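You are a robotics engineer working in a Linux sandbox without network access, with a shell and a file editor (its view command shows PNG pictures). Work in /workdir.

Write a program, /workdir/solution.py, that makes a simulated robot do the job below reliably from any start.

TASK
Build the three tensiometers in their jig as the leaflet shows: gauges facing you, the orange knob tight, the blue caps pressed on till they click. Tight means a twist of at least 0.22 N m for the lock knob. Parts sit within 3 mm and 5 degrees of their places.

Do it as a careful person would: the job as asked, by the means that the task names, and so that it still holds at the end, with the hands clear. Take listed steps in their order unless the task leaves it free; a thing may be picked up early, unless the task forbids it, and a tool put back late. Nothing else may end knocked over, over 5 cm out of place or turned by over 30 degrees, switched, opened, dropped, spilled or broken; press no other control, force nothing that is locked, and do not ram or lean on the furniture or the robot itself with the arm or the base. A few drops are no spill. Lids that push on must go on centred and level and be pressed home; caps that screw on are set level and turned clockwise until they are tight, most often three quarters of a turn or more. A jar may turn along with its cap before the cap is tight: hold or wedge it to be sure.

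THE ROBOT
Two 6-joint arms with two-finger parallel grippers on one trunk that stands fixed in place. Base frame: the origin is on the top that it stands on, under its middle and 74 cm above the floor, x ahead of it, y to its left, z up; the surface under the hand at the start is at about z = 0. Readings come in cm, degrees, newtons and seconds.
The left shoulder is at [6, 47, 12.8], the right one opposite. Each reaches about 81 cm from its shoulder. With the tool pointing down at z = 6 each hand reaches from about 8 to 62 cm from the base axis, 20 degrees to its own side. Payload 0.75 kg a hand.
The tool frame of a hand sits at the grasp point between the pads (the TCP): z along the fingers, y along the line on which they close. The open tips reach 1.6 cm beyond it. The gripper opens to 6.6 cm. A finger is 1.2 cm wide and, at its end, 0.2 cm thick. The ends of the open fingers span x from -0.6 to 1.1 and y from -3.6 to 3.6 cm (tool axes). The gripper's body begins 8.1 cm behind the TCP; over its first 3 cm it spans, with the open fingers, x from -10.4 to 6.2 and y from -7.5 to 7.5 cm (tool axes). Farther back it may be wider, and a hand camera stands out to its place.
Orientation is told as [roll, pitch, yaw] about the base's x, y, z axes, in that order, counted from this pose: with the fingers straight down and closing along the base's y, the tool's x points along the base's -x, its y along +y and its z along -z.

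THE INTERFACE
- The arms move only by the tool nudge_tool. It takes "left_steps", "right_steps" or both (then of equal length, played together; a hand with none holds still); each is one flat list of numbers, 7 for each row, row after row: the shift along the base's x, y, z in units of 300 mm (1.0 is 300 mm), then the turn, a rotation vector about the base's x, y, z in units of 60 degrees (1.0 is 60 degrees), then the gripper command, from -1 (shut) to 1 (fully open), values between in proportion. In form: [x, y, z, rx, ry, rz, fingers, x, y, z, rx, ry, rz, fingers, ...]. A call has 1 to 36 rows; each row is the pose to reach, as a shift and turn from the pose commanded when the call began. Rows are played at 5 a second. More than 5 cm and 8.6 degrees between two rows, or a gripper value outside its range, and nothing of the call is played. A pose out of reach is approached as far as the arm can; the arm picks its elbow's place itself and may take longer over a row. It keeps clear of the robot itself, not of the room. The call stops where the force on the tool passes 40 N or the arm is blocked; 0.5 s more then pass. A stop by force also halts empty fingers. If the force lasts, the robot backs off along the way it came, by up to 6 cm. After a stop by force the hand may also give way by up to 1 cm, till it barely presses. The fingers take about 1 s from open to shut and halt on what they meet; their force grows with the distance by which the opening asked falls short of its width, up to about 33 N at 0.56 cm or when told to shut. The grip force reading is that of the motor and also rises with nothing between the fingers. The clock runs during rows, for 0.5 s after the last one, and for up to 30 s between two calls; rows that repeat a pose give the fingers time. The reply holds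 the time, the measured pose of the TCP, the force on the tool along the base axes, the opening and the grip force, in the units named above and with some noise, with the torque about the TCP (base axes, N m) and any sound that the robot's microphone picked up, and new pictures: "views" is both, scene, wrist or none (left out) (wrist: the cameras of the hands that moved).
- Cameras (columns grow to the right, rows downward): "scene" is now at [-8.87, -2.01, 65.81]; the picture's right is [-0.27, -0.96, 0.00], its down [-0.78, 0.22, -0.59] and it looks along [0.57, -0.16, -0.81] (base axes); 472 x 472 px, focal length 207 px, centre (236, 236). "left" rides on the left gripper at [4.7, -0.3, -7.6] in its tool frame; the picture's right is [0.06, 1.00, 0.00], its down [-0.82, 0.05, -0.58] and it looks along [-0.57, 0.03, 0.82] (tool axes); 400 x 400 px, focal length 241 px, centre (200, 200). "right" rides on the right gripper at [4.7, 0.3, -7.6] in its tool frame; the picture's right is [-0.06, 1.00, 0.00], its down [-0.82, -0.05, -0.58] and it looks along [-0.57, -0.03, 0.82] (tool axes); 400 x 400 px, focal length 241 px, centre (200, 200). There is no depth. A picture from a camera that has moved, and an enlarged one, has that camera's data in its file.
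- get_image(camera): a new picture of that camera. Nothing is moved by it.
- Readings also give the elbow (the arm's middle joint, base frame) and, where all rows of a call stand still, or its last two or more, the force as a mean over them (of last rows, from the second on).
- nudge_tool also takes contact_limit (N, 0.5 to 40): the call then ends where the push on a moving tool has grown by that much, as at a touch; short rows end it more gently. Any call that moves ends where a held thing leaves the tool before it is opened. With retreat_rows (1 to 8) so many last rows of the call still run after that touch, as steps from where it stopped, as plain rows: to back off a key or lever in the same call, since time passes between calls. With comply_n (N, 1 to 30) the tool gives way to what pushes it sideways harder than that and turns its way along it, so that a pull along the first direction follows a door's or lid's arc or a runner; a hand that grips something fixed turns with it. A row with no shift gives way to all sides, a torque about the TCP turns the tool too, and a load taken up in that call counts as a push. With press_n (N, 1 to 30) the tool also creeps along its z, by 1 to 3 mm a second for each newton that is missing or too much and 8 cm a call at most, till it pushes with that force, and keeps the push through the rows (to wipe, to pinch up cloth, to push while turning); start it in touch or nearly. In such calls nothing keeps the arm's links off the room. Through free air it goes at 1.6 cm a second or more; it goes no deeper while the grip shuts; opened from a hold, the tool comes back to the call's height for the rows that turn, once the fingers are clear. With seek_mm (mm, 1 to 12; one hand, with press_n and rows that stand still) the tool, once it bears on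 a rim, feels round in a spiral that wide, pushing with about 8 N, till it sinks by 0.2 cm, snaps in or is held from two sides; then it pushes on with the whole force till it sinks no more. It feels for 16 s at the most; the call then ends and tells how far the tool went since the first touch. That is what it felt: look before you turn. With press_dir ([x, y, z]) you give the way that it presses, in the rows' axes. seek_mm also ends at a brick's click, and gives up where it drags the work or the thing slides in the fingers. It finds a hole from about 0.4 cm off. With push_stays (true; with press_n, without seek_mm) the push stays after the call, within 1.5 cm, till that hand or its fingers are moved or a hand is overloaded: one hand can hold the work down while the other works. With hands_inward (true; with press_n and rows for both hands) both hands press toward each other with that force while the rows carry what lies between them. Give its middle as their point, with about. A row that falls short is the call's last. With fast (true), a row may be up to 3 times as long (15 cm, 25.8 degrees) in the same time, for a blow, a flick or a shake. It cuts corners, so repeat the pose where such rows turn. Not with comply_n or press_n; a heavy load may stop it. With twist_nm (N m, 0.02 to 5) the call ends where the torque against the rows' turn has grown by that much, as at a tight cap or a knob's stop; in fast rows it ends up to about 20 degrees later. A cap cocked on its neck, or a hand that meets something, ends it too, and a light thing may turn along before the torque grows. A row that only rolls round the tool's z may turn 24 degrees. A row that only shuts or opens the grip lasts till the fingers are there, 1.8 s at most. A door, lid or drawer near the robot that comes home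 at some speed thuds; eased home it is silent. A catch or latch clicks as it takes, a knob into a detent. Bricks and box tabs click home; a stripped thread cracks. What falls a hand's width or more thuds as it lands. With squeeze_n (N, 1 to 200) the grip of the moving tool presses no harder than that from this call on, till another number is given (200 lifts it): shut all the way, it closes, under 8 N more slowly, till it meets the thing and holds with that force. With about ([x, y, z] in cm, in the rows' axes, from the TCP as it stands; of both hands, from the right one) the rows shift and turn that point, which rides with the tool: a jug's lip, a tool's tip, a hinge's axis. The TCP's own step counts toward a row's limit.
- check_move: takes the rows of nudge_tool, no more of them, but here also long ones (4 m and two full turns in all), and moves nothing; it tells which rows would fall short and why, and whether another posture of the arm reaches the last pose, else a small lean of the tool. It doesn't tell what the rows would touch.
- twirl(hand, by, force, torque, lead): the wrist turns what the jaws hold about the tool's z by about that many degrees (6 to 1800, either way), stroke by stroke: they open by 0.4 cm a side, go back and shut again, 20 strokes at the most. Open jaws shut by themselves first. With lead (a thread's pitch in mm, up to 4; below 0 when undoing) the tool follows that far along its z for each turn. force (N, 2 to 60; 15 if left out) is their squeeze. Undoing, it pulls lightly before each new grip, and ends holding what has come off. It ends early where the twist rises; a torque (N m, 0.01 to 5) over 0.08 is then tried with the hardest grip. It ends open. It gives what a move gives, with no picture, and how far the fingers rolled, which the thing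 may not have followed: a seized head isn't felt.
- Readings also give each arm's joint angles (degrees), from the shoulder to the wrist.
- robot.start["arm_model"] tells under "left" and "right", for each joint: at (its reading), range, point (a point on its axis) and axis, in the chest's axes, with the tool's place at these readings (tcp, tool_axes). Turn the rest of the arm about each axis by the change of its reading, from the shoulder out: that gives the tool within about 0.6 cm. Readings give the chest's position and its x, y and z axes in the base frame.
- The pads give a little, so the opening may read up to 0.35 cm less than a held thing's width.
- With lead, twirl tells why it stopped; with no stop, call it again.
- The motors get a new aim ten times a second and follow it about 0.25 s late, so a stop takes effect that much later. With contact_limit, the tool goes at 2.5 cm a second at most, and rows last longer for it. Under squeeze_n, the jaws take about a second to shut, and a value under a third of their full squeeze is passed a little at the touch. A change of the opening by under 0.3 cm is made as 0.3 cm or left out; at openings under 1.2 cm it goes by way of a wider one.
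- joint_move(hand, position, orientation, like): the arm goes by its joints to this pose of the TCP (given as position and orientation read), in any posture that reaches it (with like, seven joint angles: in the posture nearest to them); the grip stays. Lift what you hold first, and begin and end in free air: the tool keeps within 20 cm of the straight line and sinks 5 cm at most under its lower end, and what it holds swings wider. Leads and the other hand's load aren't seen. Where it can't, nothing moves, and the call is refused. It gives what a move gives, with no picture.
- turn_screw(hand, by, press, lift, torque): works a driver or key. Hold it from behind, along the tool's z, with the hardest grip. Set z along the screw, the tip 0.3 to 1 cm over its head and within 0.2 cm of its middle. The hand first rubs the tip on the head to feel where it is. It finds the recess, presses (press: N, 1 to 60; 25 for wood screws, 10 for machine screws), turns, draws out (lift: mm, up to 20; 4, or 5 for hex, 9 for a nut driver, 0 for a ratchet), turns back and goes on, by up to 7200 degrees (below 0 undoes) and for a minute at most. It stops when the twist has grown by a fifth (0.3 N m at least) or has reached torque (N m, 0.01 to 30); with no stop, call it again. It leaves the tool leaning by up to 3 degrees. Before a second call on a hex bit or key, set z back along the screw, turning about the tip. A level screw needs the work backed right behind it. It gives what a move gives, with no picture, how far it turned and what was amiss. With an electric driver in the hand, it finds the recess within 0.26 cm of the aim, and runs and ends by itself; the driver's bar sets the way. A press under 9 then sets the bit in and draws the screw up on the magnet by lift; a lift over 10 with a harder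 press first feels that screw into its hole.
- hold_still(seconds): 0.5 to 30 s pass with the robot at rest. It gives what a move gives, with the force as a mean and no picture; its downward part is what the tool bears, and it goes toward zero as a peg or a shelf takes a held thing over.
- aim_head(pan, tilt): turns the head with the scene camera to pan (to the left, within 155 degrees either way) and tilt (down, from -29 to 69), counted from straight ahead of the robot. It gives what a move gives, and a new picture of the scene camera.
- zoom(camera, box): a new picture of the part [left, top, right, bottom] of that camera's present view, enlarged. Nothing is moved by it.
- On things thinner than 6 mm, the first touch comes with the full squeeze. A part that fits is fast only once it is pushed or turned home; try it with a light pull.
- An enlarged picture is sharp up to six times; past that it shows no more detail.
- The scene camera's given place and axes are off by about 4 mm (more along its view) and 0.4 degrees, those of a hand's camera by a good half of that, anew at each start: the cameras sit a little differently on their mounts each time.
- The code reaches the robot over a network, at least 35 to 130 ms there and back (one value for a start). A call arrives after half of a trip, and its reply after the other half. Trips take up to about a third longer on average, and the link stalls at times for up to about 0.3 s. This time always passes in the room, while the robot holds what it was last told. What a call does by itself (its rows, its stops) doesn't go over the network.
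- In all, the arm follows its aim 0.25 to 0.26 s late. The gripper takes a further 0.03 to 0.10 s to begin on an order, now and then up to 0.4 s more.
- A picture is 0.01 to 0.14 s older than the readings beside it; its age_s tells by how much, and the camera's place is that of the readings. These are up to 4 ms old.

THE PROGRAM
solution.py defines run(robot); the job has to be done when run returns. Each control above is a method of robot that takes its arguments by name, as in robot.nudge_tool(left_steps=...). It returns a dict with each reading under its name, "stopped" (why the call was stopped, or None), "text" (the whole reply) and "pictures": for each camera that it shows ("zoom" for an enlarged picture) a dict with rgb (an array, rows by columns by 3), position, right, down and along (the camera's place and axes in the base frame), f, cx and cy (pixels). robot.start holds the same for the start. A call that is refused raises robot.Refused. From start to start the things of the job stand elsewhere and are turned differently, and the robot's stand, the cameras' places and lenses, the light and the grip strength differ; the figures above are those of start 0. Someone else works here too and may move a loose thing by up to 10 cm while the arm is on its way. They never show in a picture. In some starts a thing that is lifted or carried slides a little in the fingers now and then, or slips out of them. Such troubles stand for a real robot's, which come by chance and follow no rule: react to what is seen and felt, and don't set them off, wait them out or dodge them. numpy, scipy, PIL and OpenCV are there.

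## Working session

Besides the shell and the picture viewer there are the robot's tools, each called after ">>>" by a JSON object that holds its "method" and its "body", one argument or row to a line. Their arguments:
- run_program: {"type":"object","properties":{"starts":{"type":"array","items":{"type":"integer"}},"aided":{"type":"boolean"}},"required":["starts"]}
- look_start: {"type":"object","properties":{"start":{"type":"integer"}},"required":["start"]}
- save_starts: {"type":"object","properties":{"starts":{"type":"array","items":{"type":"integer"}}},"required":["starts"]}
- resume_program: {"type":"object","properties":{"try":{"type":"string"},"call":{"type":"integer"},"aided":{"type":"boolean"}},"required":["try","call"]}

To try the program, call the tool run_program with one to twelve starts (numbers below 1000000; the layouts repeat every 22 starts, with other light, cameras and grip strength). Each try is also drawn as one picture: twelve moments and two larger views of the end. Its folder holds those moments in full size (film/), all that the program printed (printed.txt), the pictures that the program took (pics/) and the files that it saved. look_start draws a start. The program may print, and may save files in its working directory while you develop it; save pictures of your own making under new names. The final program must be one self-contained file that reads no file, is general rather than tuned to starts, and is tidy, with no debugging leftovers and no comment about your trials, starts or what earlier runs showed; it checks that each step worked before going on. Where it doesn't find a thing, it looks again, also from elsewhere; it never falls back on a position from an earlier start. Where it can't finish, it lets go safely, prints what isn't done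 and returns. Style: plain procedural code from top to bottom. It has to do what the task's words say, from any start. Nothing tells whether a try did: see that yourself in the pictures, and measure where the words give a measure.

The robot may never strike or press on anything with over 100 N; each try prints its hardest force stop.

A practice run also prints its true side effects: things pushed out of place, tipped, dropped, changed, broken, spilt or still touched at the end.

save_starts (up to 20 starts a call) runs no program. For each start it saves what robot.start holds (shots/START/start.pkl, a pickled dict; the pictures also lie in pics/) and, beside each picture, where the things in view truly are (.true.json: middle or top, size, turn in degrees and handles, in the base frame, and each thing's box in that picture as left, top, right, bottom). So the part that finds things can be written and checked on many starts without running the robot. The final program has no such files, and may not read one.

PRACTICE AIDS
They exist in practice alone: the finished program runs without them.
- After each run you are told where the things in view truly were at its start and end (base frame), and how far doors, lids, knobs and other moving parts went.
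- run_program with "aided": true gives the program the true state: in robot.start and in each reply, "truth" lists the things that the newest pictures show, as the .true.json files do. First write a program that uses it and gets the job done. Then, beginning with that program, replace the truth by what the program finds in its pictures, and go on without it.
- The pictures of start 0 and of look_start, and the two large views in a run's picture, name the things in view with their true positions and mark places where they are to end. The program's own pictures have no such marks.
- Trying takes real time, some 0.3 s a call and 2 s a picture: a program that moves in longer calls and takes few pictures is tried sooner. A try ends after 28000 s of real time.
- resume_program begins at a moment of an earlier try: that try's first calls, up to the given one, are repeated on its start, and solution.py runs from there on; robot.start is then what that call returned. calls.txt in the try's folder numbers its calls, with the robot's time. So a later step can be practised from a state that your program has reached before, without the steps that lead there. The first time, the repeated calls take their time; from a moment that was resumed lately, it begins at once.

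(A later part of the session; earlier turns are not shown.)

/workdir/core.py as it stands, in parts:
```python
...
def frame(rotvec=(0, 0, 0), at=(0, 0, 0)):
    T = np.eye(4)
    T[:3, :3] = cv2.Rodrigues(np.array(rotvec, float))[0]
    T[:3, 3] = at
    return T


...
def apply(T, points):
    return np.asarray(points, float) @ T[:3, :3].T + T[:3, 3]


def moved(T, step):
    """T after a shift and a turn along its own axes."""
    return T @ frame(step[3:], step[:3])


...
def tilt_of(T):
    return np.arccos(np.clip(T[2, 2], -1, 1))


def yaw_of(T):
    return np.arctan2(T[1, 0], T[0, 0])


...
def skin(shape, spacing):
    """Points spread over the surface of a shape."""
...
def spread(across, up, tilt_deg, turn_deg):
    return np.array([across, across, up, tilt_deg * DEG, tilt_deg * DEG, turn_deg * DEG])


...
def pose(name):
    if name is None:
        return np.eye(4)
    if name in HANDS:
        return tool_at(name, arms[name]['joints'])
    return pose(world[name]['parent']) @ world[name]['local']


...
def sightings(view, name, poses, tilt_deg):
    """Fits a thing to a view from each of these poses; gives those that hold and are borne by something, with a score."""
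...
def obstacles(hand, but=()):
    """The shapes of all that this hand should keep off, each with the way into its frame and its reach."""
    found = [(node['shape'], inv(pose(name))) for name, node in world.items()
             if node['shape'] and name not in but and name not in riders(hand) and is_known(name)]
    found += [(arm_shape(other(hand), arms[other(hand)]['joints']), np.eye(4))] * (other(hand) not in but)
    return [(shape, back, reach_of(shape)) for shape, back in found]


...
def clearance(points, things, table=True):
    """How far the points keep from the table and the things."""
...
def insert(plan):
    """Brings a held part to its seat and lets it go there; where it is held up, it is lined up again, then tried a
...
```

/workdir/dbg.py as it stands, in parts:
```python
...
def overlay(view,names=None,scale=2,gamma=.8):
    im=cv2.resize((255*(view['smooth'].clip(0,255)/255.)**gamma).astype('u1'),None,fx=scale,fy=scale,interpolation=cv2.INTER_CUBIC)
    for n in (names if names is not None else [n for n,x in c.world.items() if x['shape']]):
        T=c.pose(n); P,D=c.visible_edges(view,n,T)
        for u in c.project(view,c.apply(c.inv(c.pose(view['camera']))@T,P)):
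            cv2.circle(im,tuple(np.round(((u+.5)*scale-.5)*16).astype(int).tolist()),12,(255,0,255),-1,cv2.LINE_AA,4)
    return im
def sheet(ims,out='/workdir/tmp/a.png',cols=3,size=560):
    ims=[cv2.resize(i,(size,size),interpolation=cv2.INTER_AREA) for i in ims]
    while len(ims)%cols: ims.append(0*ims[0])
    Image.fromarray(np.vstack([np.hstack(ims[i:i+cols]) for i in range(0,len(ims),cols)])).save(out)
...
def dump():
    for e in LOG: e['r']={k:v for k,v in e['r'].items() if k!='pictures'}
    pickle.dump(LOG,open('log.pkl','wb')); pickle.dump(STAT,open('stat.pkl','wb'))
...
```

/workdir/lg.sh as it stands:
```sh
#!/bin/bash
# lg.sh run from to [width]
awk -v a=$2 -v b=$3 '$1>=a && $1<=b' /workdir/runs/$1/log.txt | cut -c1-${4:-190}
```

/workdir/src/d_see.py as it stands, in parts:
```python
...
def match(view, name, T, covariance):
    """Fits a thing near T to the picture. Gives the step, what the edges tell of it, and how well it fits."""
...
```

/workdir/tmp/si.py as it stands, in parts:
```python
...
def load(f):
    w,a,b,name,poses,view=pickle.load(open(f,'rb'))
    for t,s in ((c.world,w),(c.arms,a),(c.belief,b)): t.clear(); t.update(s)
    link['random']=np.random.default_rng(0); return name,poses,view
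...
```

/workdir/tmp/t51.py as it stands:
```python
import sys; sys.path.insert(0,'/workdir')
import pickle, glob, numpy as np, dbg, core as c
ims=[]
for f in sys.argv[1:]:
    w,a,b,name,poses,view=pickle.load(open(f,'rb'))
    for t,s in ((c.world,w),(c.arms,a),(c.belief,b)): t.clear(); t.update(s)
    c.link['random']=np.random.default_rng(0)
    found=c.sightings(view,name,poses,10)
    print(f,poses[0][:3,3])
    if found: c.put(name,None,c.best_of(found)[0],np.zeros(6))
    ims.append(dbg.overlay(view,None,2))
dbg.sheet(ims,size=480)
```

View /workdir/tmp/a.png

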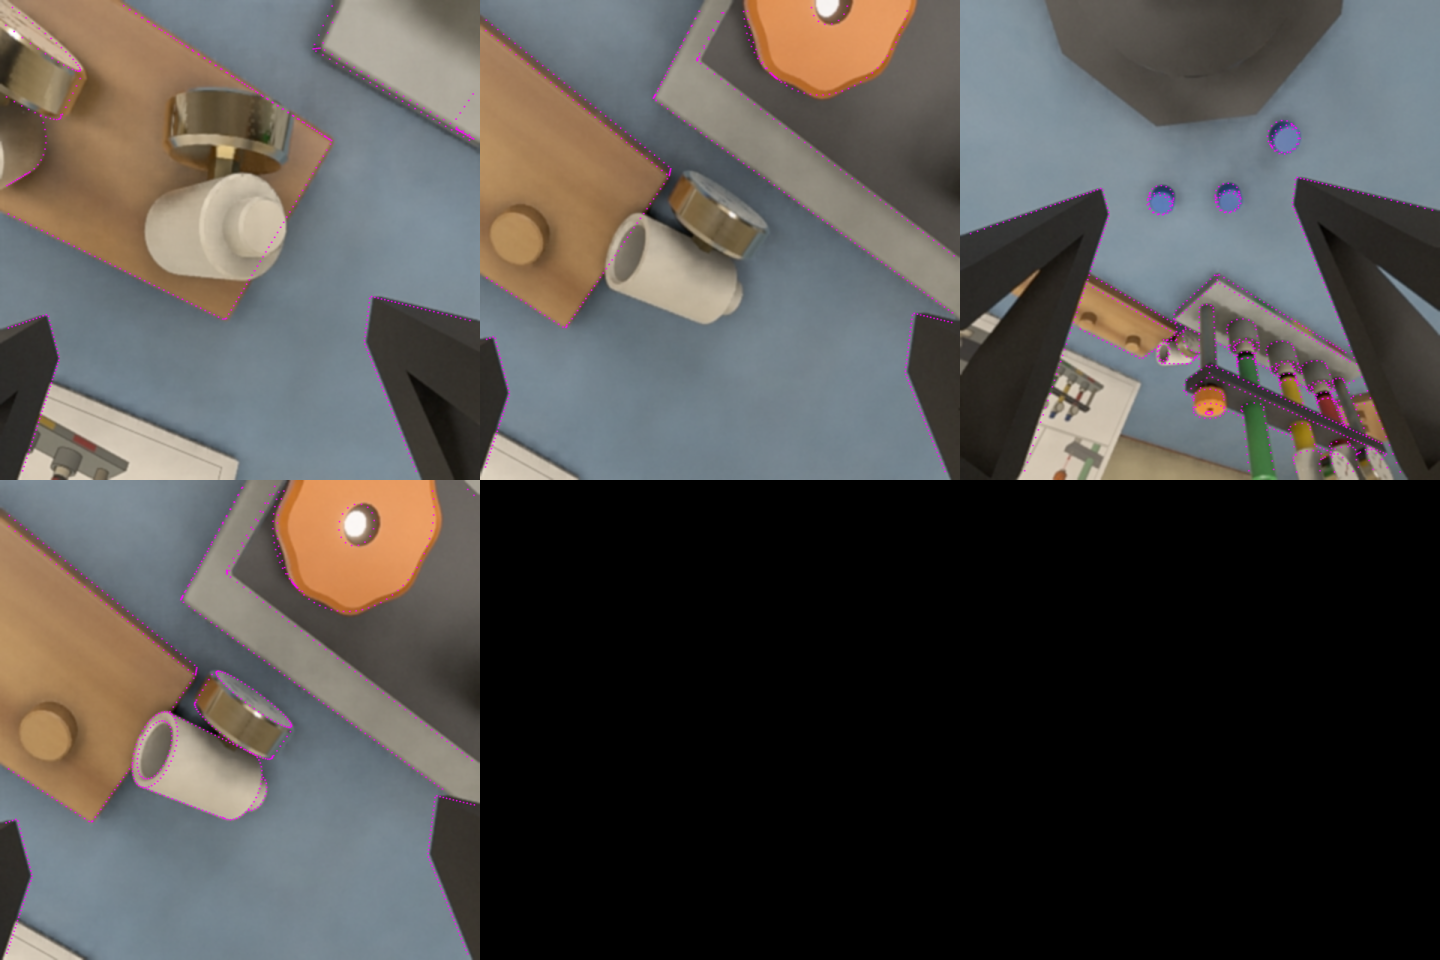

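```bash
cd /workdir && cat src/d_see.py && cat > tmp/t100.py <<'EOF'
import sys; sys.path.insert(0,'/workdir')
import pickle, glob, numpy as np, dbg, core as c
w,a,b,name,poses,view=pickle.load(open('runs/044_start37/si_0476_546.pkl','rb'))
for t,s in ((c.world,w),(c.arms,a),(c.belief,b)): t.clear(); t.update(s)
c.link['random']=np.random.default_rng(0)
parent,local=c.world[name]['home']; H=c.pose(parent)@local
print(H[:3,3], c.world[name]['last seen'])
for h in (0,.5,1,1.5,2,2.5,3):
  for yaw in (-30,0,30):
    found=c.sightings(view,name,[H@c.frame(c.Z*yaw*c.DEG,c.Z*h)],10)
    for sc,T,_ in found: print(h,yaw,'%.2f'%sc,T[:3,3],'tilt %.0f yaw %.0f'%(c.tilt_of(T)*57.3,c.yaw_of(T)*57.3))
EOF
OMP_NUM_THREADS=1 python3 tmp/t100.py
```

```text
# ---------------------------------------------------------------- seeing

LEAST_FIT = 0.26   # the share of a thing's edges that must show for it to count as seen


def view_of(camera, picture):
    if camera in HANDS:
        note_pose(camera, camera_reading(picture) @ inv(arms[camera]['mount']))
    rgb = picture['rgb'].astype(np.float32)
    return dict(camera=camera + ' camera', f=picture['f'], centre=np.array([picture['cx'], picture['cy']]) - 0.5,
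                size=len(rgb), maps={}, smooth=cv2.GaussianBlur(rgb, (0, 0), 0.7),
                light=cv2.GaussianBlur((rgb / 255) ** 2.2, (0, 0), 0.7))


def project(view, points):
    """The pixels of points that are given in the camera's frame."""
    return view['f'] * points[..., :2] / np.maximum(points[..., 2:], 1e-3) + view['centre']


def sample(image, pixels):
    index = np.clip(pixels + 0.5, 0, len(image) - 1).astype(int)
    return image[index[..., 1], index[..., 0]]


def colour_features(view):
    if 'features' not in view:
        red, green, blue = np.moveaxis(np.log(view['smooth'] + 5), 2, 0)
        view['features'] = np.dstack([(red + green + blue) / 3, red - blue, green - (red + blue) / 2])
    return view['features']


def colour_mask(view, colour, shade=0.0):
    """The pixels of a colour; shade widens the bounds on their brightness."""
    if (colour, shade) not in view['maps']:
        features = colour_features(view) - belief['mat'][view['camera']]
        low, high = np.add(COLOURS[colour], np.outer((-shade, shade / 2), X))
        view['maps'][colour, shade] = ((features > low) & (features < high)).all(2)
    return view['maps'][colour, shade]


def edge_maps(view, blur):
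    """For twelve directions, how much of an edge runs across that direction near each pixel."""
    if 'sharp' not in view['maps']:
        image, maps = np.log(view['smooth'] + 25), []
        right, down = cv2.Sobel(image, cv2.CV_32F, 1, 0) / 8, cv2.Sobel(image, cv2.CV_32F, 0, 1) / 8
        rr, rd, dd = (right * right).sum(2), (right * down).sum(2), (down * down).sum(2)
        for angle in np.arange(12) * np.pi / 12:
            c, s = float(np.cos(angle)), float(np.sin(angle))
            across = (c * c * rr + 2 * c * s * rd + s * s * dd).clip(0)
            maps.append(((np.sqrt(across) - 1.5 * np.sqrt((rr + dd - across).clip(0)) - 0.01) / 0.05).clip(0, 1))
        view['maps']['sharp'] = maps
    if blur not in view['maps']:
        view['maps'][blur] = np.array([cv2.GaussianBlur(one, (0, 0), blur) for one in view['maps']['sharp']])
    return view['maps'][blur]


def nearest_edges(view, pixels, normals, reach):
    """How far along each normal the best edge lies, in pixels, and how clear it is (0 to 1)."""
    steps = np.arange(-2 * reach - 2, 2 * reach + 3) / 2
    along = normals[:, ::-1] * (-1, 1)
    profile = 0
    for aside in (-1.5, 0, 1.5):
        grid = ((pixels + aside * along)[:, None] + steps[:, None] * normals[:, None]).astype(np.float32)
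        profile = profile + cv2.remap(view['light'], grid, None, cv2.INTER_CUBIC, borderMode=cv2.BORDER_REPLICATE) / 3
    level = profile.mean(1, keepdims=True).clip(1e-4) ** (1 / 2.2)
    slope = norm((profile[:, 2:] - profile[:, :-2]) / (2.2 * (level + 0.02) ** 1.2)) / (level.mean(2) + 0.1)
    before, middle, after = slope[:, :-2], slope[:, 1:-1], slope[:, 2:]
    peaks = (middle >= before) & (middle > after) & (middle > 0.035)
    best = np.arange(len(pixels)), (peaks * np.sqrt(middle) * np.exp(-(steps[2:-2] / (0.8 * reach)) ** 2)).argmax(1)
    offsets = steps[2:-2][best[1]] + 0.25 * (before - after)[best] / np.minimum((before - 2 * middle + after)[best], -1e-6)
    return offsets * peaks[best], (middle[best] / 0.12).clip(0, 1) * peaks[best]


def in_sight(view, points, but=()):
    """Which points lie in the picture with nothing of the model, but the things named, before them."""
    C = pose(view['camera'])
    own = apply(inv(C), points)
    pixels = project(view, own)
    seen = (own[:, 2] > 1) & (pixels.min(1) > 4) & (pixels.max(1) < view['size'] - 5) & (points[:, 2] > -0.3)
    for hand in HANDS:
        seen[seen] = ~hides(arm_shape(hand, arms[hand]['joints']), C[:3, 3], points[seen], 0)
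    for name, node in world.items():
        if name not in but and node['shape'] and seen.any():
            back, shape, margin = inv(pose(name)), node['shape'], -0.03
            if name in HANDS:
                shape, margin = (shape, 0.08) if view['camera'] == name + ' camera' else (shape + HAND_CAMERA, 0.4)
            elif node['parent'] in HANDS:
                margin = 5 * norm(apply(back, C[:3, 3])) / view['f']
            seen[seen] = ~hides(shape, apply(back, C[:3, 3]), apply(back, points[seen]), margin)
    return seen


def visible_edges(view, name, T, group=False):
    """Points and directions of the edges that the view would show of a thing at T, in the thing's frame."""
    eye = apply(inv(T), pose(view['camera'])[:3, 3])
    parts = [(world[rider]['shape'], inv(pose(name)) @ pose(rider)) for rider in (riders(name) if group else [name])]
    edges = [(outline(shape, apply(inv(at), eye), 4 * max(norm(eye), 8) / view['f']), at) for shape, at in parts]
    points = np.vstack([apply(at, points) for (points, _), at in edges])
    directions = np.vstack([directions @ at[:3, :3].T for (_, directions), at in edges])
    seen = in_sight(view, apply(T, points), riders(name))
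    for rider in riders(name):
        back = inv(pose(rider)) @ pose(name)
        seen[seen] = ~hides(world[rider]['shape'], apply(back, eye), apply(back, points[seen]), -0.03)
    return points[seen], directions[seen]


def edge_geometry(view, T, points, directions):
    """The edges' pixels and normals, and how a step of the thing moves them along these normals."""
    M = inv(pose(view['camera'])) @ T
    own = apply(M, points)
    pixels = project(view, own)
    along = project(view, apply(M, points + 0.01 * directions)) - pixels
    normals = along[:, ::-1] * (1, -1) / (norm(along)[:, None] + 1e-12)
    gradient = np.c_[normals, -(normals * own[:, :2]).sum(1) / own[:, 2]] * view['f'] / own[:, 2:] @ M[:3, :3]
    return pixels, normals, np.c_[gradient, np.cross(points, gradient)]


def coloured(name, which):
    """The solids of a thing that have its first colour (0) or its last (-1)."""
    solids = [solid for solid in world[name]['shape'] if solid['colour']]
    return [solid for solid in solids if solid['colour'] == solids[which]['colour']]


def colour_probes(view, name, T):
    """Points well within what would show of a thing's coloured solids, and the mask of that colour."""
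    solids = coloured(name, -1)
    if 'probes' not in solids[0]:
        solids[0]['probes'] = skin(solids, 0.7 if 'radius' in solids[0] else 2.0)
    points = solids[0]['probes']
    points = points[~hides(world[name]['shape'], apply(inv(T), pose(view['camera'])[:3, 3]), points, -0.05)]
    points = points[in_sight(view, apply(T, points), [name])]
    return 0.8 * points + 0.2 * points.sum(0) / max(1, len(points)), colour_mask(view, solids[0]['colour'], 0.5)


def search(view, name, T, covariance):
    """Tries many poses near T and gives the step to the one that agrees best with the picture."""
    points, directions = visible_edges(view, name, T, group=name not in HANDS)
    if len(points) < 8:
        return np.zeros(6)
    points, directions = points[::1 + len(points) // 200], directions[::1 + len(points) // 200]
    _, normals, J = edge_geometry(view, T, points, directions)
    effect = J.T @ J / len(J)
    doubt = np.sqrt(np.trace(effect @ covariance))
    if doubt < 1.5:
        return np.zeros(6)
    bins = np.round(np.arctan2(normals[:, 1], normals[:, 0]) * 12 / np.pi).astype(int) % 12
    weights = (np.bincount(bins // 2)[bins // 2] + 8.0) ** -0.5
    probes, mask = colour_probes(view, name, T) if name not in HANDS else (np.zeros((0, 3)), None)
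    M, random = inv(pose(view['camera'])) @ T, link['random']
    precision = inv(covariance)
    steps = random.normal(size=(2500 if doubt > 4 else 600, 6)) @ np.linalg.cholesky(covariance).T * 1.2
    for blur in [blur for blur in (8, 4, 2) if blur < doubt / 1.5] + [1.2]:
        R = M[:3, :3] @ Rotation.from_rotvec(steps[:, 3:]).as_matrix()
        pixels = project(view, np.vstack([points, probes]) @ R.transpose(0, 2, 1) + apply(M, steps[:, :3])[:, None])
        index = np.clip(pixels[:, :len(points)] + 0.5, 0, view['size'] - 1).astype(int)
        scores = edge_maps(view, blur)[bins, index[..., 1], index[..., 0]] @ weights
        scores *= np.exp(-0.008 * ((steps @ precision) * steps).sum(1))
        if len(probes):
            scores *= 0.3 + sample(mask, pixels[:, len(points):]).mean(1)
        best = steps[np.argsort(-scores)[:30]]
        scatter = np.linalg.cholesky(inv(effect / blur ** 2 + 4 * precision))
        steps = np.vstack([best, np.repeat(best, 30, 0) + 0.7 * random.normal(size=(900, 6)) @ scatter.T])
    return best[0]


def match(view, name, T, covariance):
    """Fits a thing near T to the picture. Gives the step, what the edges tell of it, and how well it fits."""
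    step = search(view, name, T, covariance)
    points, directions = visible_edges(view, name, moved(T, step))
    if len(points) < 12:
        return None
    for reach in (5, 4, 3, 2, 2):
        pixels, normals, J = edge_geometry(view, moved(T, step), points, directions)
        J[:, :3] = J[:, :3] @ frame(step[3:])[:3, :3].T
        offsets, clarity = nearest_edges(view, pixels, normals, reach)
        weights = clarity / (1 + (offsets / (0.35 * reach)) ** 2) / (0.4 * reach) ** 2
        information, pull = J.T @ (J * weights[:, None]), J.T @ (weights * (offsets + J @ step))
        step = covariance @ np.linalg.solve(np.eye(6) + information @ covariance, pull)
    colour = 1.0
    if name not in HANDS:
        probes, mask = colour_probes(view, name, moved(T, step))
        if len(probes):
            colour = sample(mask, project(view, apply(inv(pose(view['camera'])) @ moved(T, step), probes))).mean()
    return dict(step=step, information=information, pull=pull, count=len(points), colour=colour,
                fit=np.mean(np.sqrt(clarity) * np.exp(-(offsets / 1.2) ** 2)))


def agrees(found, least):
    return found['fit'] > least and found['colour'] > (0.1 if found['fit'] > 0.75 else 0.3)


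def track(view, name, within=None, least=LEAST_FIT):
    """Corrects the model by a thing's edges. True if it shows, False if it is not there, None if it is hidden."""
    T, covariance = pose(name), belief['covariance']
    J = inv(adjoint(T)) @ (sensitivity(name) - sensitivity(view['camera']))
    ray = np.r_[apply(inv(T), pose(view['camera'])[:3, 3]), 0, 0, 0]
    flaws = np.diag(spread(0.012, 0.012, 0.12, 0.12) ** 2) + np.outer(ray, ray) * 0.002 ** 2
    expected = J @ covariance @ J.T + flaws
    found = match(view, name, T, expected if within is None else within)
    if found is None or not agrees(found, least):
        return found and False
    gain = covariance @ J.T @ inv(np.eye(6) + found['information'] @ expected)
    correct(gain @ found['pull'])
    covariance = covariance - gain @ found['information'] @ J @ covariance
    belief['covariance'] = (covariance + covariance.T) / 2
    return True


def box_round(camera, points):
    """The square of a camera's picture that holds these points; without points, the whole picture."""
    first = link['pictures'][camera]
    size = len(first['rgb'])
    if points is None:
        return [0, 0, size, size]
    lens = dict(f=first['f'], centre=np.array([first['cx'], first['cy']]))
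    pixels = project(lens, apply(inv(pose(camera + ' camera')), points)).clip(0, size)
    half = np.clip(np.ptp(pixels, axis=0).max() / 2 + 6, size / 10, size / 2)
    middle = np.clip((pixels.min(0) + pixels.max(0)) / 2, half, size - half)
    return [int(edge) for edge in np.r_[middle - half, middle + half]]


def snap(camera, box=None):
    return view_of(camera, link['robot'].zoom(camera=camera, box=box or box_round(camera, None))['pictures']['zoom'])
[ 42.38 -29.38   1.61] [ 42.33 -29.26   4.7 ]
```

```bash
cd /workdir && cat > tmp/t100.py <<'EOF'
import sys; sys.path.insert(0,'/workdir')
import pickle, glob, numpy as np, dbg, core as c
w,a,b,name,poses,view=pickle.load(open('runs/044_start37/si_0476_546.pkl','rb'))
for t,s in ((c.world,w),(c.arms,a),(c.belief,b)): t.clear(); t.update(s)
c.link['random']=np.random.default_rng(0)
parent,local=c.world[name]['home']; H=c.pose(parent)@local
print(H[:3,3], c.world[name]['last seen'])
best=[]
for h in (0,1,2,3):
  for yaw in (-30,0,30):
    T=H@c.frame(c.Z*yaw*c.DEG,c.Z*h)
    c.world[name].update(parent=None,local=T)
    f=c.match(view,name,T,np.diag(c.spread(.5,.6,10,12)**2))
    if f:
        T=c.moved(T,f['step']); print(h,yaw,'%.2f %.2f'%(f['fit'],f['colour']),T[:3,3],'tilt %.0f yaw %.0f'%(c.tilt_of(T)*57.3,c.yaw_of(T)*57.3), 'clear %.2f'%c.clearance(c.apply(T,c.skin(c.HEAD,1.)),c.obstacles('left',[name,'leaflet',*c.HANDS])))
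        best.append((f['fit'],T))
c.world[name]['local']=max(best,key=lambda o:o[0])[1]
dbg.sheet([dbg.overlay(view,None,2)],cols=1,size=700)
EOF
OMP_NUM_THREADS=1 python3 tmp/t100.py
```

```text
[ 42.38 -29.38   1.61] [ 42.33 -29.26   4.7 ]
0 -30 0.31 1.00 [ 42.76 -29.27   0.93] tilt 16 yaw -29 clear -0.72
0 0 0.63 1.00 [ 42.41 -29.25   2.49] tilt 32 yaw 14 clear 0.16
0 30 0.38 1.00 [ 42.22 -29.35   2.56] tilt 31 yaw 29 clear 0.26
1 -30 0.42 1.00 [ 42.25 -29.25   2.48] tilt 30 yaw -10 clear -0.01
1 0 0.72 1.00 [ 42.41 -29.3    2.52] tilt 32 yaw 14 clear 0.19
1 30 0.57 1.00 [ 42.38 -29.31   2.61] tilt 32 yaw 41 clear 0.28
2 -30 0.55 1.00 [ 42.32 -29.28   2.74] tilt 31 yaw -9 clear 0.20
2 0 0.72 1.00 [ 42.4  -29.32   2.57] tilt 32 yaw 18 clear 0.24
2 30 0.37 1.00 [ 42.45 -28.9    2.78] tilt 29 yaw 20 clear 0.50
3 -30 0.21 0.79 [ 41.64 -29.15   4.57] tilt 15 yaw -16 clear 2.64
3 0 0.73 1.00 [ 42.4  -29.32   2.57] tilt 32 yaw 18 clear 0.23
3 30 0.29 0.81 [ 42.09 -27.45   3.19] tilt 26 yaw 40 clear 0.97
```

View /workdir/tmp/a.png

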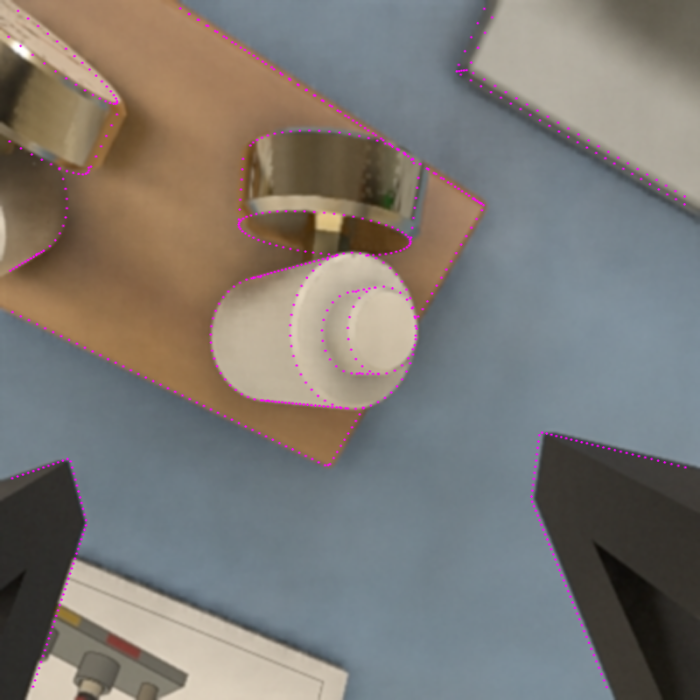

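```bash
cd /workdir && grep -n -E "STOPPED.*left the tool|LIFT.*False|TAKE .*False|PLAN|SIGHT|ADOPT|LOCATE|TURNS_UP|LAY_DOWN|FIT |NO " runs/044_start16/log.txt | cut -d: -f2- | grep -v "^[0-9]* FIT.*True" | cut -c1-190 | awk '/left the tool/{p=1} p' | head -70; cat tmp/si_reg.py
```

```text
507 STOPPED stopped in row 6 (right hand): the held thing left the tool; the commanded pose is now the measured one
508 LAY_DOWN ['head 1'] None
512 SIGHT scene camera head 1 252 1.25 [ 32.5 -40.4   5. ] t114 y-11; 1.08 [ 34.7 -43.2   0.5] t20 y-137; 1.02 [ 32.1 -40.2   5. ] t107 y-11;
512 SIGHT scene camera head 1 252 1.12 [ 35.7 -42.8   0.4] t15 y-75; 1.05 [ 31.8 -44.1   5.6] t102 y7; 1.00 [ 35.7 -42.9   3.7] t69 y-35;
518 TURNS_UP_AT ['head 1'] False
518 SIGHT scene camera head 1 588 0.57 [ 51.1 -39.1   1.9] t81 y-139; 0.54 [ 51.1 -39.1   1.6] t82 y-39; 0.52 [ 50.1 -41.    0.6] t23 y139;
518 SIGHT scene camera head 1 1212 0.63 [ 49.4 -44.1   3.1] t103 y-111; 0.61 [ 51.  -39.3   1.7] t78 y-106; 0.55 [ 49.5 -44.3   2.3] t101 y-59;
524 SIGHT right camera head 1 420 0.68 [ 48.6 -57.8   1.1] t46 y50;
536 SIGHT right camera head 1 168 0.39 [ 50.3 -30.1   1.3] t57 y52;
539 SIGHT right camera head 1 253 0.79 [ 49.6 -31.4   2.8] t66 y-166;
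539 ADOPT head 1 True [ 49.76 -31.29   2.46] tilt 66 yaw -164 fit 0.71 col 0.95
539 LOCATE ['head 1'] True
539 PLAN head 1 right at [ 34.7  -47.23   1.58] tilt 0 (head -14 lean 0 z 5.9) (head -1 lean -0 z 18.8) spin 0 w 3.00
544 look right gauge board + 0.63,0.44 d0.03 | head 1 NO 0.15,0.88 d0.05 
544 TAKE ['head 1'] False
548 LOCATE ['head 1'] True
548 PLAN head 1 right at [ 34.61 -47.26   1.59] tilt 0 (head 1 lean 15 z 5.9) (head 14 lean 15 z 18.9) spin 0 w 3.00
551 look right gauge board + 0.80,0.64 d0.07 | head 1 NO 0.12,0.83 d0.02 
551 TAKE ['head 1'] False
555 TURNS_UP_AT ['head 1'] False
555 SIGHT scene camera head 1 900 0.93 [ 36.1 -50.9   2.5] t52 y-67; 0.82 [ 33.6 -48.4   5.5] t132 y-74; 0.66 [ 32.9 -47.6   6.6] t133 y-43;
555 SIGHT scene camera head 1 1296 1.08 [ 36.1 -50.7   3. ] t54 y-52; 0.94 [ 33.1 -47.8   6.3] t131 y-36; 0.83 [ 35.6 -50.6   2.9] t65 y-60;
558 SIGHT right camera head 1 253 0.14 [ 32.7 -48.2   1.4] t70 y-3;
558 ADOPT head 1 True [ 32.75 -48.02   1.6 ] tilt 67 yaw -2 fit 0.46 col 0.88
558 LOCATE ['head 1'] True
558 PLAN head 1 right at [ 32.75 -48.02   1.6 ] tilt 67 (head -1 lean 37 z 3.4) (head -1 lean 30 z 18.9) spin 0 w 3.00
561 look right head 1 NO 0.17,1.00 d1.15 
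561 TAKE ['head 1'] False
565 LOCATE ['head 1'] True
565 PLAN head 1 right at [ 31.92 -48.75   1.71] tilt 67 (head -0 lean 37 z 3.5) (head -1 lean 30 z 18.9) spin 0 w 3.00
568 look right head 1 NO 0.19,1.00 d0.33 
568 TAKE ['head 1'] False
572 LOCATE ['head 1'] True
572 PLAN head 1 right at [ 31.9  -48.81   1.73] tilt 67 (head 1 lean 37 z 3.5) (head -1 lean 30 z 18.9) spin 0 w 3.00
575 look right head 1 NO 0.20,1.00 d0.93 
575 TAKE ['head 1'] False
579 SIGHT scene camera head 1 360 1.76 [ 34.8 -44.6   4.8] t109 y152; 1.42 [ 34.6 -44.5   4.9] t107 y153; 1.27 [ 31.1 -41.8   3.8] t79 y169;
582 SIGHT right camera head 1 253 1.92 [ 35.2 -45.    4.3] t107 y-126; 1.89 [ 35.2 -45.    4.3] t107 y-126; 1.87 [ 34.7 -45.    4.8] t110 y-170;
582 ADOPT head 1 True [ 35.15 -44.96   4.29] tilt 107 yaw -126 fit 0.78 col 1.00
582 LOCATE ['head 1'] True
582 PLAN head 1 right at [ 35.15 -44.96   4.29] tilt 107 (head 138 lean 50 z 3.8) (head -91 lean 57 z 18.2) spin 30 w 5.00
632 PLAN head 2 none
636 LOCATE ['head 2'] True
636 PLAN head 2 none
639 SIGHT scene camera head 2 252 1.42 [ 35.9 -48.5   0.6] t23 y4; 1.30 [ 34.9 -47.4   1.9] t24 y2; 1.27 [ 35.4 -48.    1.7] t24 y-25;
639 SIGHT scene camera head 2 504 1.43 [ 35.5 -47.9   1.4] t25 y-21; 1.31 [ 36.1 -48.6   0.7] t25 y6; 1.27 [ 34.7 -47.2   2.5] t24 y-22;
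642 SIGHT right camera head 2 253 1.36 [ 34.8 -47.3   2.2] t24 y1; 0.39 [ 34.4 -45.6   1.5] t86 y21; 0.36 [ 33.3 -46.4   1.4] t74 y29;
642 ADOPT head 2 True [ 34.73 -47.25   2.19] tilt 24 yaw 2 fit 0.75 col 0.93
642 LOCATE ['head 2'] True
642 PLAN head 2 right at [ 34.73 -47.25   2.19] tilt 24 (head 20 lean 10 z 6.2) (head 14 lean 15 z 20.7) spin 0 w 3.00
671 PLAN cap 0 right at [ 22.54 -48.01  -0.  ] tilt 0 (head -120 lean 15 z 2.2) (head 44 lean 15 z 19.2) spin 0 w 2.40
701 PLAN cap 1 right at [ 10.19 -22.9   -0.  ] tilt 0 (head 134 lean 15 z 2.2) (head 29 lean 15 z 21.3) spin 0 w 2.40
704 look right cap 1 NO 0.00,0.00 d0.00 
704 TAKE ['cap 1'] False
708 SIGHT scene camera cap 1 78 1.68 [ 11.  -15.    0.1] t2 y-1; 1.04 [ 11.6 -15.4   1.3] t94 y-31; 1.02 [ 11.5 -15.3   1.2] t89 y-18;
708 SIGHT scene camera cap 1 78 1.51 [ 11.1 -15.    0.1] t3 y1; 1.15 [ 11.  -15.    1.8] t177 y177; 1.05 [ 10.1 -14.3   1.2] t91 y104;
711 SIGHT right camera cap 1 79 1.50 [ 11.1 -15.    0. ] t1 y-3; 1.48 [ 11.1 -15.    0. ] t1 y-3; 0.94 [ 11.1 -15.1   1.6] t180 y175;
711 ADOPT cap 1 True [ 11.08 -15.    -0.  ] tilt 0 yaw -8 fit 0.84 col 1.00
711 LOCATE ['cap 1'] True
711 PLAN cap 1 right at [ 11.08 -15.    -0.  ] tilt 0 (head 157 lean 30 z 2.2) (head 14 lean 30 z 21.3) spin 0 w 2.40
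743 PLAN cap 2 right at [ 10.06 -31.69  -0.  ] tilt 0 (head 59 lean 15 z 2.0) (head 29 lean 15 z 23.1) spin 0 w 2.40
import sys; sys.path.insert(0,'/workdir'); sys.path.insert(0,'/workdir/tmp')
import pickle, glob, copy, re, numpy as np, dbg, core, core_old
files=sorted(f for f in glob.glob('/workdir/runs/0[34]*/si_*.pkl'))
k=0
for f in files:
    w,a,b,name,poses,view=pickle.load(open(f,'rb'))
    if view['camera']=='scene camera' or not any(s in f for s in sys.argv[2:]): continue
    k+=1
    if k%2!=int(sys.argv[1]): continue
    out=[]
    for c in (core,):
        for t,s in ((c.world,w),(c.arms,a),(c.belief,b)): t.clear(); t.update(copy.deepcopy(s))
        c.link['random']=np.random.default_rng(0)
        try: found=c.sightings(dict(view,maps={}),name,poses,10)
        except Exception as e: out.append(repr(e)); continue
        found=sorted(found,key=lambda o:-o[0])
        out+=['%.2f %s t%.0f;'%(sc,T[:3,3].round(1),c.tilt_of(T)*57.3) for sc,T,_ in found[:2]]
        if found:
            r=c.adopt(name,*c.best_of(found)); out.append('=> %s %s t%.0f'%(r,c.pose(name)[:3,3].round(1),c.tilt_of(c.pose(name))*57.3))
    n=int(f.split('si_')[1][:4]); old=[l for l in open(f.split('si_')[0]+'log.txt') if l.startswith('%d ADOPT'%n)]
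    print(f.split('/')[-2],n,name,*out,'| OLD',old[0].split(name)[1].split('yaw')[0] if old else None,flush=True)
```

```bash
cd /workdir && ./lg.sh 044_start16 498 545 150; ls runs/044_start16/si_*; OMP_NUM_THREADS=1 python3 tmp/t51.py runs/044_start16/si_0512_*.pkl runs/044_start16/si_0515*.pkl runs/044_start16/si_0518*.pkl 2>&1 | tail -3
```

```text
498 fingers right 4.80 4.79 0.00
499 travel right True t 962.80 q [ 19.   4. 114. -14.  49.  51.] miss [ 0.25 -0.04  0.27]
500 look right gauge board + 0.98,0.98 d0.18 | head 1 + 0.80,0.98 d0.05 | head 2 + 0.81,0.82 d0.01 
501   move r  miss [0.14 0.11 0.11] 0.4deg push None F [0.5, -1.3, 3.7]  gap 4.79
502 look right gauge board + 0.94,0.96 d0.03 | head 1 + 0.75,0.86 d0.03 
503   move r  miss [ 0.08 -0.01  0.06] 0.2deg push None F [0.9, 1.1, 3.0]  gap 4.79
504 fingers right 0 2.89 33.00
504 TAKE ['head 1'] True
505   move r  miss [-0.26 -0.15 -0.27] 0.5deg push 0.00 F [-1.0, -0.1, -4.8] h -9.69 gap 2.89
505 LIFT ['head 1'] True
506 look scene jig + 0.84,0.97 d0.02 | yellow shaft + 0.96,0.85 d0.04 
507 STOPPED stopped in row 6 (right hand): the held thing left the tool; the commanded pose is now the measured one
507   text: stopped in row 6 (right hand): the held thing left the tool; the commanded pose is now the measured one
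507 travel right False t 972.20 q [ 18.  -2. 104. -11.  66.  47.] miss [  7.1  -28.46  -5.07]
507 INSERT ['head 1'] False
508 fingers right 0 0.00 25.10
508 LAY_DOWN ['head 1'] None
509 travel right True t 975.70 q [  1. -19.  96.   0.  90.  -3.] miss [-0.22 -0.01 -0.13]
512 SIGHT scene camera head 1 252 1.25 [ 32.5 -40.4   5. ] t114 y-11; 1.08 [ 34.7 -43.2   0.5] t20 y-137; 1.02 [ 32.1 -40.2   5. ] t107 y-11;
512 SIGHT scene camera head 1 252 1.12 [ 35.7 -42.8   0.4] t15 y-75; 1.05 [ 31.8 -44.1   5.6] t102 y7; 1.00 [ 35.7 -42.9   3.7] t69 y-35;
513 fingers right 6.60 6.61 0.20
514 travel right True t 990.80 q [ 11. -16. 126.   1.  51.  -3.] miss [ 0.17  0.05 -0.17]
514 TAKE_VANTAGE ['right'] True
516 fingers right 6.60 6.61 0.00
517 travel right True t 1002.30 q [ 10. -15. 127.   1.  50.  -4.] miss [-0.04 -0.08 -0.2 ]
517 TAKE_VANTAGE ['right'] True
518 FIND_AGAIN ['head 1'] False
518 TURNS_UP_AT ['head 1'] False
518 SIGHT scene camera head 1 588 0.57 [ 51.1 -39.1   1.9] t81 y-139; 0.54 [ 51.1 -39.1   1.6] t82 y-39; 0.52 [ 50.1 -41.    0.6] t23 y139;
518 SIGHT scene camera head 1 1212 0.63 [ 49.4 -44.1   3.1] t103 y-111; 0.61 [ 51.  -39.3   1.7] t78 y-106; 0.55 [ 49.5 -44.3   2.3] t101 y-59;
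519 fingers right 6.60 6.61 0.10
520 travel right True t 1036.00 q [ 8. 14. 94.  0. 53. -4.] miss [ 0.14 -0.03  0.16]
520 TAKE_VANTAGE ['right'] True
521 FIND_AGAIN ['head 1'] False
522 fingers right 6.60 6.61 0.00
523 travel right True t 1044.00 q [ 15. -12. 113.   0.  60.  -3.] miss [-0.08 -0.06  0.2 ]
523 TAKE_VANTAGE ['right'] True
524 SIGHT right camera head 1 420 0.68 [ 48.6 -57.8   1.1] t46 y50;
525 fingers right 6.60 6.61 0.10
526 travel right True t 1054.60 q [-14.  15.  94.   1.  52.  -4.] miss [-0.19 -0.29 -0.13]
526 TAKE_VANTAGE ['right'] True
527 FIND_AGAIN ['head 1'] False
528 fingers right 6.60 6.61 0.10
529 travel right True t 1062.70 q [-18.  -9. 111.  -0.  60.  -2.] miss [-0.    0.17  0.09]
529 TAKE_VANTAGE ['right'] True
530 FIND_AGAIN ['head 1'] False
531 fingers right 6.60 6.61 0.10
532 travel right True t 1077.00 q [ 43. -41. 125.   1.  92.  -3.] miss [0.12 0.07 0.04]
532 TAKE_VANTAGE ['right'] True
533 FIND_AGAIN ['head 1'] False
534 fingers right 6.60 6.61 0.10
535 travel right True t 1082.10 q [42. 27. 65.  0. 85. -3.] miss [-0.1   0.06 -0.1 ]
535 TAKE_VANTAGE ['right'] True
536 SIGHT right camera head 1 168 0.39 [ 50.3 -30.1   1.3] t57 y52;
537 fingers right 6.60 6.61 0.10
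538 travel right True t 1089.40 q [20. 22. 85.  0. 54. -4.] miss [ 0.04  0.07 -0.  ]
538 TAKE_VANTAGE ['right'] True
539 SIGHT right camera head 1 253 0.79 [ 49.6 -31.4   2.8] t66 y-166;
539 ADOPT head 1 True [ 49.76 -31.29   2.46] tilt 66 yaw -164 fit 0.71 col 0.95
539 FIND_AGAIN ['head 1'] True
539 LOCATE ['head 1'] True
539 PLAN head 1 right at [ 34.7  -47.23   1.58] tilt 0 (head -14 lean 0 z 5.9) (head -1 lean -0 z 18.8) spin 0 w 3.00
540 fingers right 4.80 4.79 0.10
541 travel right True t 1102.70 q [ -0.   5. 113.   0.  59.  10.] miss [ 0.03 -0.15 -0.09]
542 look right gauge board + 0.87,0.67 d0.15 | head 1 + 0.31,1.00 d0.02 
543   move r  miss [ 0.09  0.02 -0.  ] 0.0deg push None F [0.7, -1.7, 3.7]  gap 4.79
544 look right gauge board + 0.63,0.44 d0.03 | head 1 NO 0.15,0.88 d0.05 
544 TAKE ['head 1'] False
545 travel right True t 1107.30 q [  1. -19.  95.   0.  90.  -3.] miss [-0.15  0.11 -0.  ]
runs/044_start16/si_0512_589.pkl
runs/044_start16/si_0512_590.pkl
runs/044_start16/si_0515_594.pkl
runs/044_start16/si_0518_597.pkl
runs/044_start16/si_0518_599.pkl
runs/044_start16/si_0518_600.pkl
runs/044_start16/si_0521_604.pkl
runs/044_start16/si_0524_608.pkl
runs/044_start16/si_0527_612.pkl
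runs/044_start16/si_0530_616.pkl
runs/044_start16/si_0536_624.pkl
runs/044_start16/si_0539_628.pkl
runs/044_start16/si_0555_647.pkl
runs/044_start16/si_0555_649.pkl
runs/044_start16/si_0555_650.pkl
runs/044_start16/si_0558_654.pkl
runs/044_start16/si_0579_678.pkl
runs/044_start16/si_0582_682.pkl
runs/044_start16/si_0639_750.pkl
runs/044_start16/si_0639_751.pkl
runs/044_start16/si_0642_755.pkl
runs/044_start16/si_0708_841.pkl
runs/044_start16/si_0708_842.pkl
runs/044_start16/si_0711_846.pkl
runs/044_start16/si_0518_597.pkl [ 32.32 -44.11   1.5 ]
runs/044_start16/si_0518_599.pkl [ 49.33 -37.99   1.85]
runs/044_start16/si_0518_600.pkl [ 49.3  -39.14   1.85]
```

View /workdir/tmp/a.png

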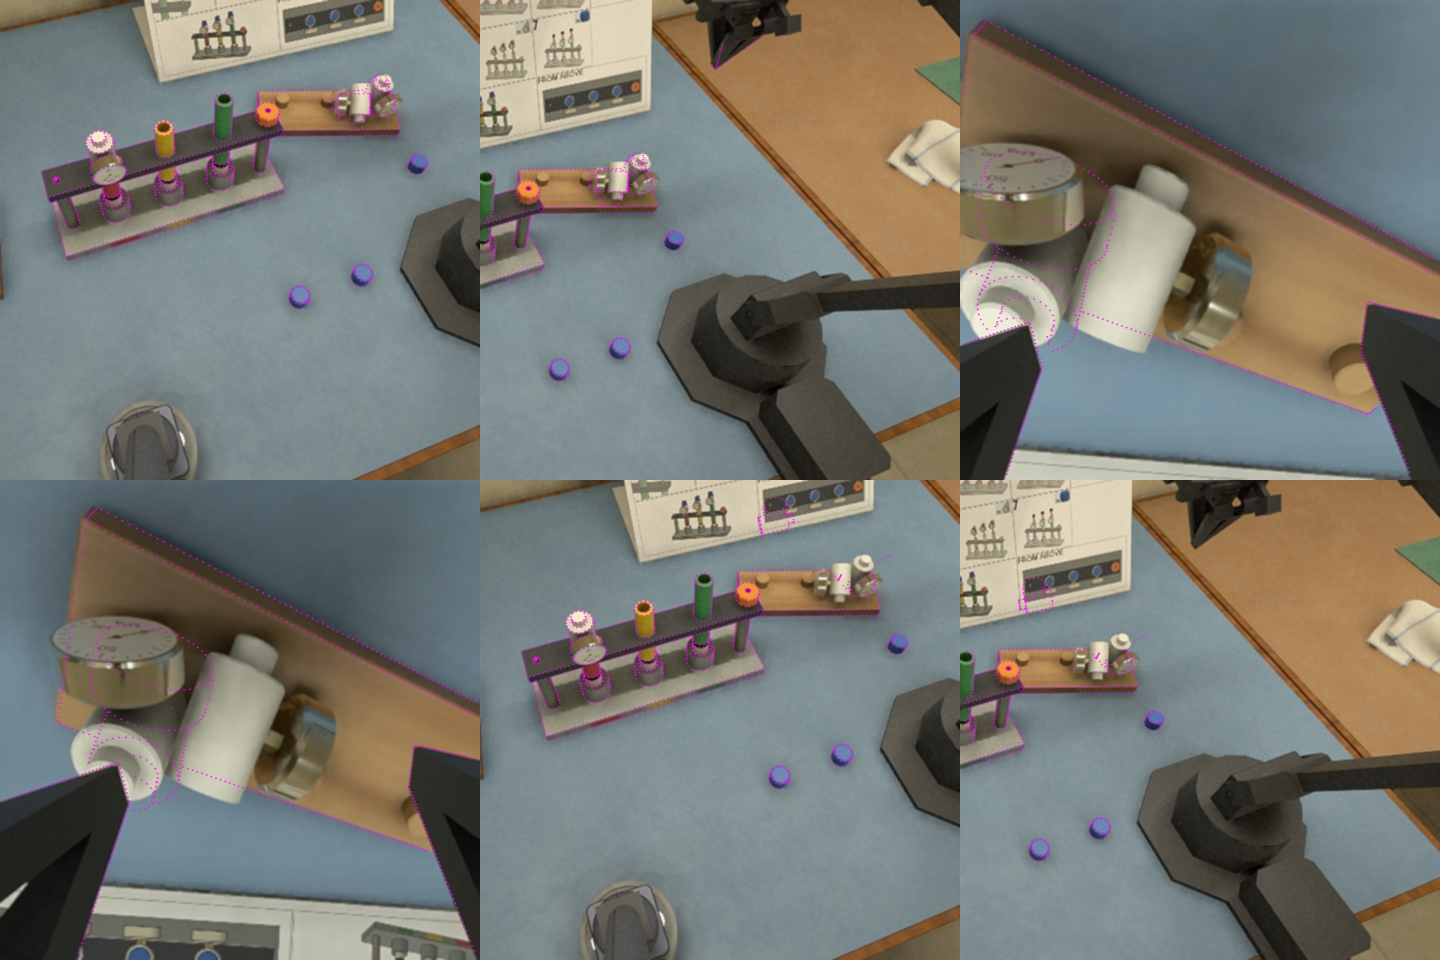

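```bash
cd /workdir && cat > tmp/t101.py <<'EOF'
import sys; sys.path.insert(0,'/workdir')
import pickle, glob, numpy as np
files=sorted(glob.glob('/workdir/runs/0[34]*/si_*.pkl'))
import collections
cnt=collections.Counter(); L=[]
for f in files:
    w,a,b,name,poses,view=pickle.load(open(f,'rb'))
    close=view['camera']!='scene camera' and view['f']>400
    cnt[(f.split('/')[-2][:3],view['camera']=='scene camera',close)]+=1
    L.append((f,name,view['camera'],round(view['f']),len(poses)))
print(cnt); pickle.dump(L,open('/workdir/tmp/si_index.pkl','wb'))
print(collections.Counter((n.split()[-1] if 'shaft' in n else n.split()[0], cam=='scene camera', f>250) for _,n,cam,f,_ in L))
EOF
OMP_NUM_THREADS=1 python3 tmp/t101.py; cat src/c_model.py | sed -n 1,205p | grep -n "def " ; grep -n "def obstacles" -A14 src/f_move.py; grep -n "def clearance" -A12 src/*.py
```

```text
Counter({('041', True, False): 90, ('041', False, False): 79, ('037', True, False): 43, ('044', True, False): 34, ('041', False, True): 24, ('043', True, False): 21, ('044', False, False): 21, ('037', False, False): 18, ('037', False, True): 15, ('044', False, True): 11, ('042', True, False): 10, ('043', False, False): 9, ('034', False, True): 5, ('034', False, False): 5, ('035', True, False): 5, ('035', False, True): 5, ('034', True, False): 4, ('042', False, False): 4, ('031', True, False): 3, ('031', False, False): 2, ('032', True, False): 2, ('033', True, False): 2, ('036', True, False): 2, ('040', True, False): 2, ('032', False, False): 1, ('033', False, False): 1, ('036', False, True): 1, ('040', False, False): 1, ('043', False, True): 1})
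Counter({('knob', True, True): 70, ('head', True, True): 62, ('head', False, True): 55, ('shaft', True, True): 31, ('knob', False, False): 31, ('head', False, False): 28, ('tip', True, True): 23, ('shaft', False, False): 20, ('cap', True, True): 17, ('tip', False, True): 16, ('bar', True, True): 15, ('knob', False, True): 13, ('shaft', False, True): 11, ('cap', False, True): 10, ('cap', False, False): 8, ('bar', False, True): 6, ('tip', False, False): 5})
12:def chain(hand, joints):
21:def joints_for(hand, T):
32:def twists(frames):
38:def weight_torques(hand, joints):
47:def tool_at(hand, joints):
52:def joints_to_read(hand, T):
59:def spread(across, up, tilt_deg, turn_deg):
66:def new_slot(deviations):
73:def put(name, parent, local, deviations, shape=None):
83:def loosen(name, deviations, axes=None):
89:def attach(name, parent):
97:def pose(name):
105:def sensitivity(name):
116:def correct(errors):
123:def riders(name):
128:def hand_shape(opening):
132:def arm_shape(hand, joints):
137:def note_pose(hand, T):
155:def tool_reading(reply, hand):
160:def joint_reading(reply, hand):
165:def camera_reading(picture):
170:def note(reply):
183:def begin(robot):
126:def obstacles(hand, but=()):
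127-    """The shapes of all that this hand should keep off, each with the way into its frame and its reach."""
128-    found = [(node['shape'], inv(pose(name))) for name, node in world.items()
129-             if node['shape'] and name not in but and name not in riders(hand) and is_known(name)]
130-    found += [(arm_shape(other(hand), arms[other(hand)]['joints']), np.eye(4))] * (other(hand) not in but)
131-    return [(shape, back, reach_of(shape)) for shape, back in found]
132-
133-
134-def reach_of(shape):
135-    """How far a shape reaches from its origin."""
136-    return max(norm(solid['corners']).max() if 'planes' in solid else
137-               norm(solid['base'][:3, 3]) + np.hypot(solid['radius'], np.abs(solid['span']).max()) for solid in shape)
138-
139-
140-def hand_points(opening):
src/f_move.py:151:def clearance(points, things, table=True):
src/f_move.py-152-    """How far the points keep from the table and the things."""
src/f_move.py-153-    least = points[:, 2].min() if table else 3.0
src/f_move.py-154-    for shape, back, reach in things:
src/f_move.py-155-        own = apply(back, points)
src/f_move.py-156-        near = norm(own) < reach + 3
src/f_move.py-157-        if near.any():
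src/f_move.py-158-            least = min(least, distance_to(shape, own[near]).min())
src/f_move.py-159-    return least
src/f_move.py-160-
src/f_move.py-161-
src/f_move.py-162-def strain(hand, T):
src/f_move.py-163-    """A cost for a pose of the tool that grows near the joints' limits, a stretched elbow and a straight wrist."""
```

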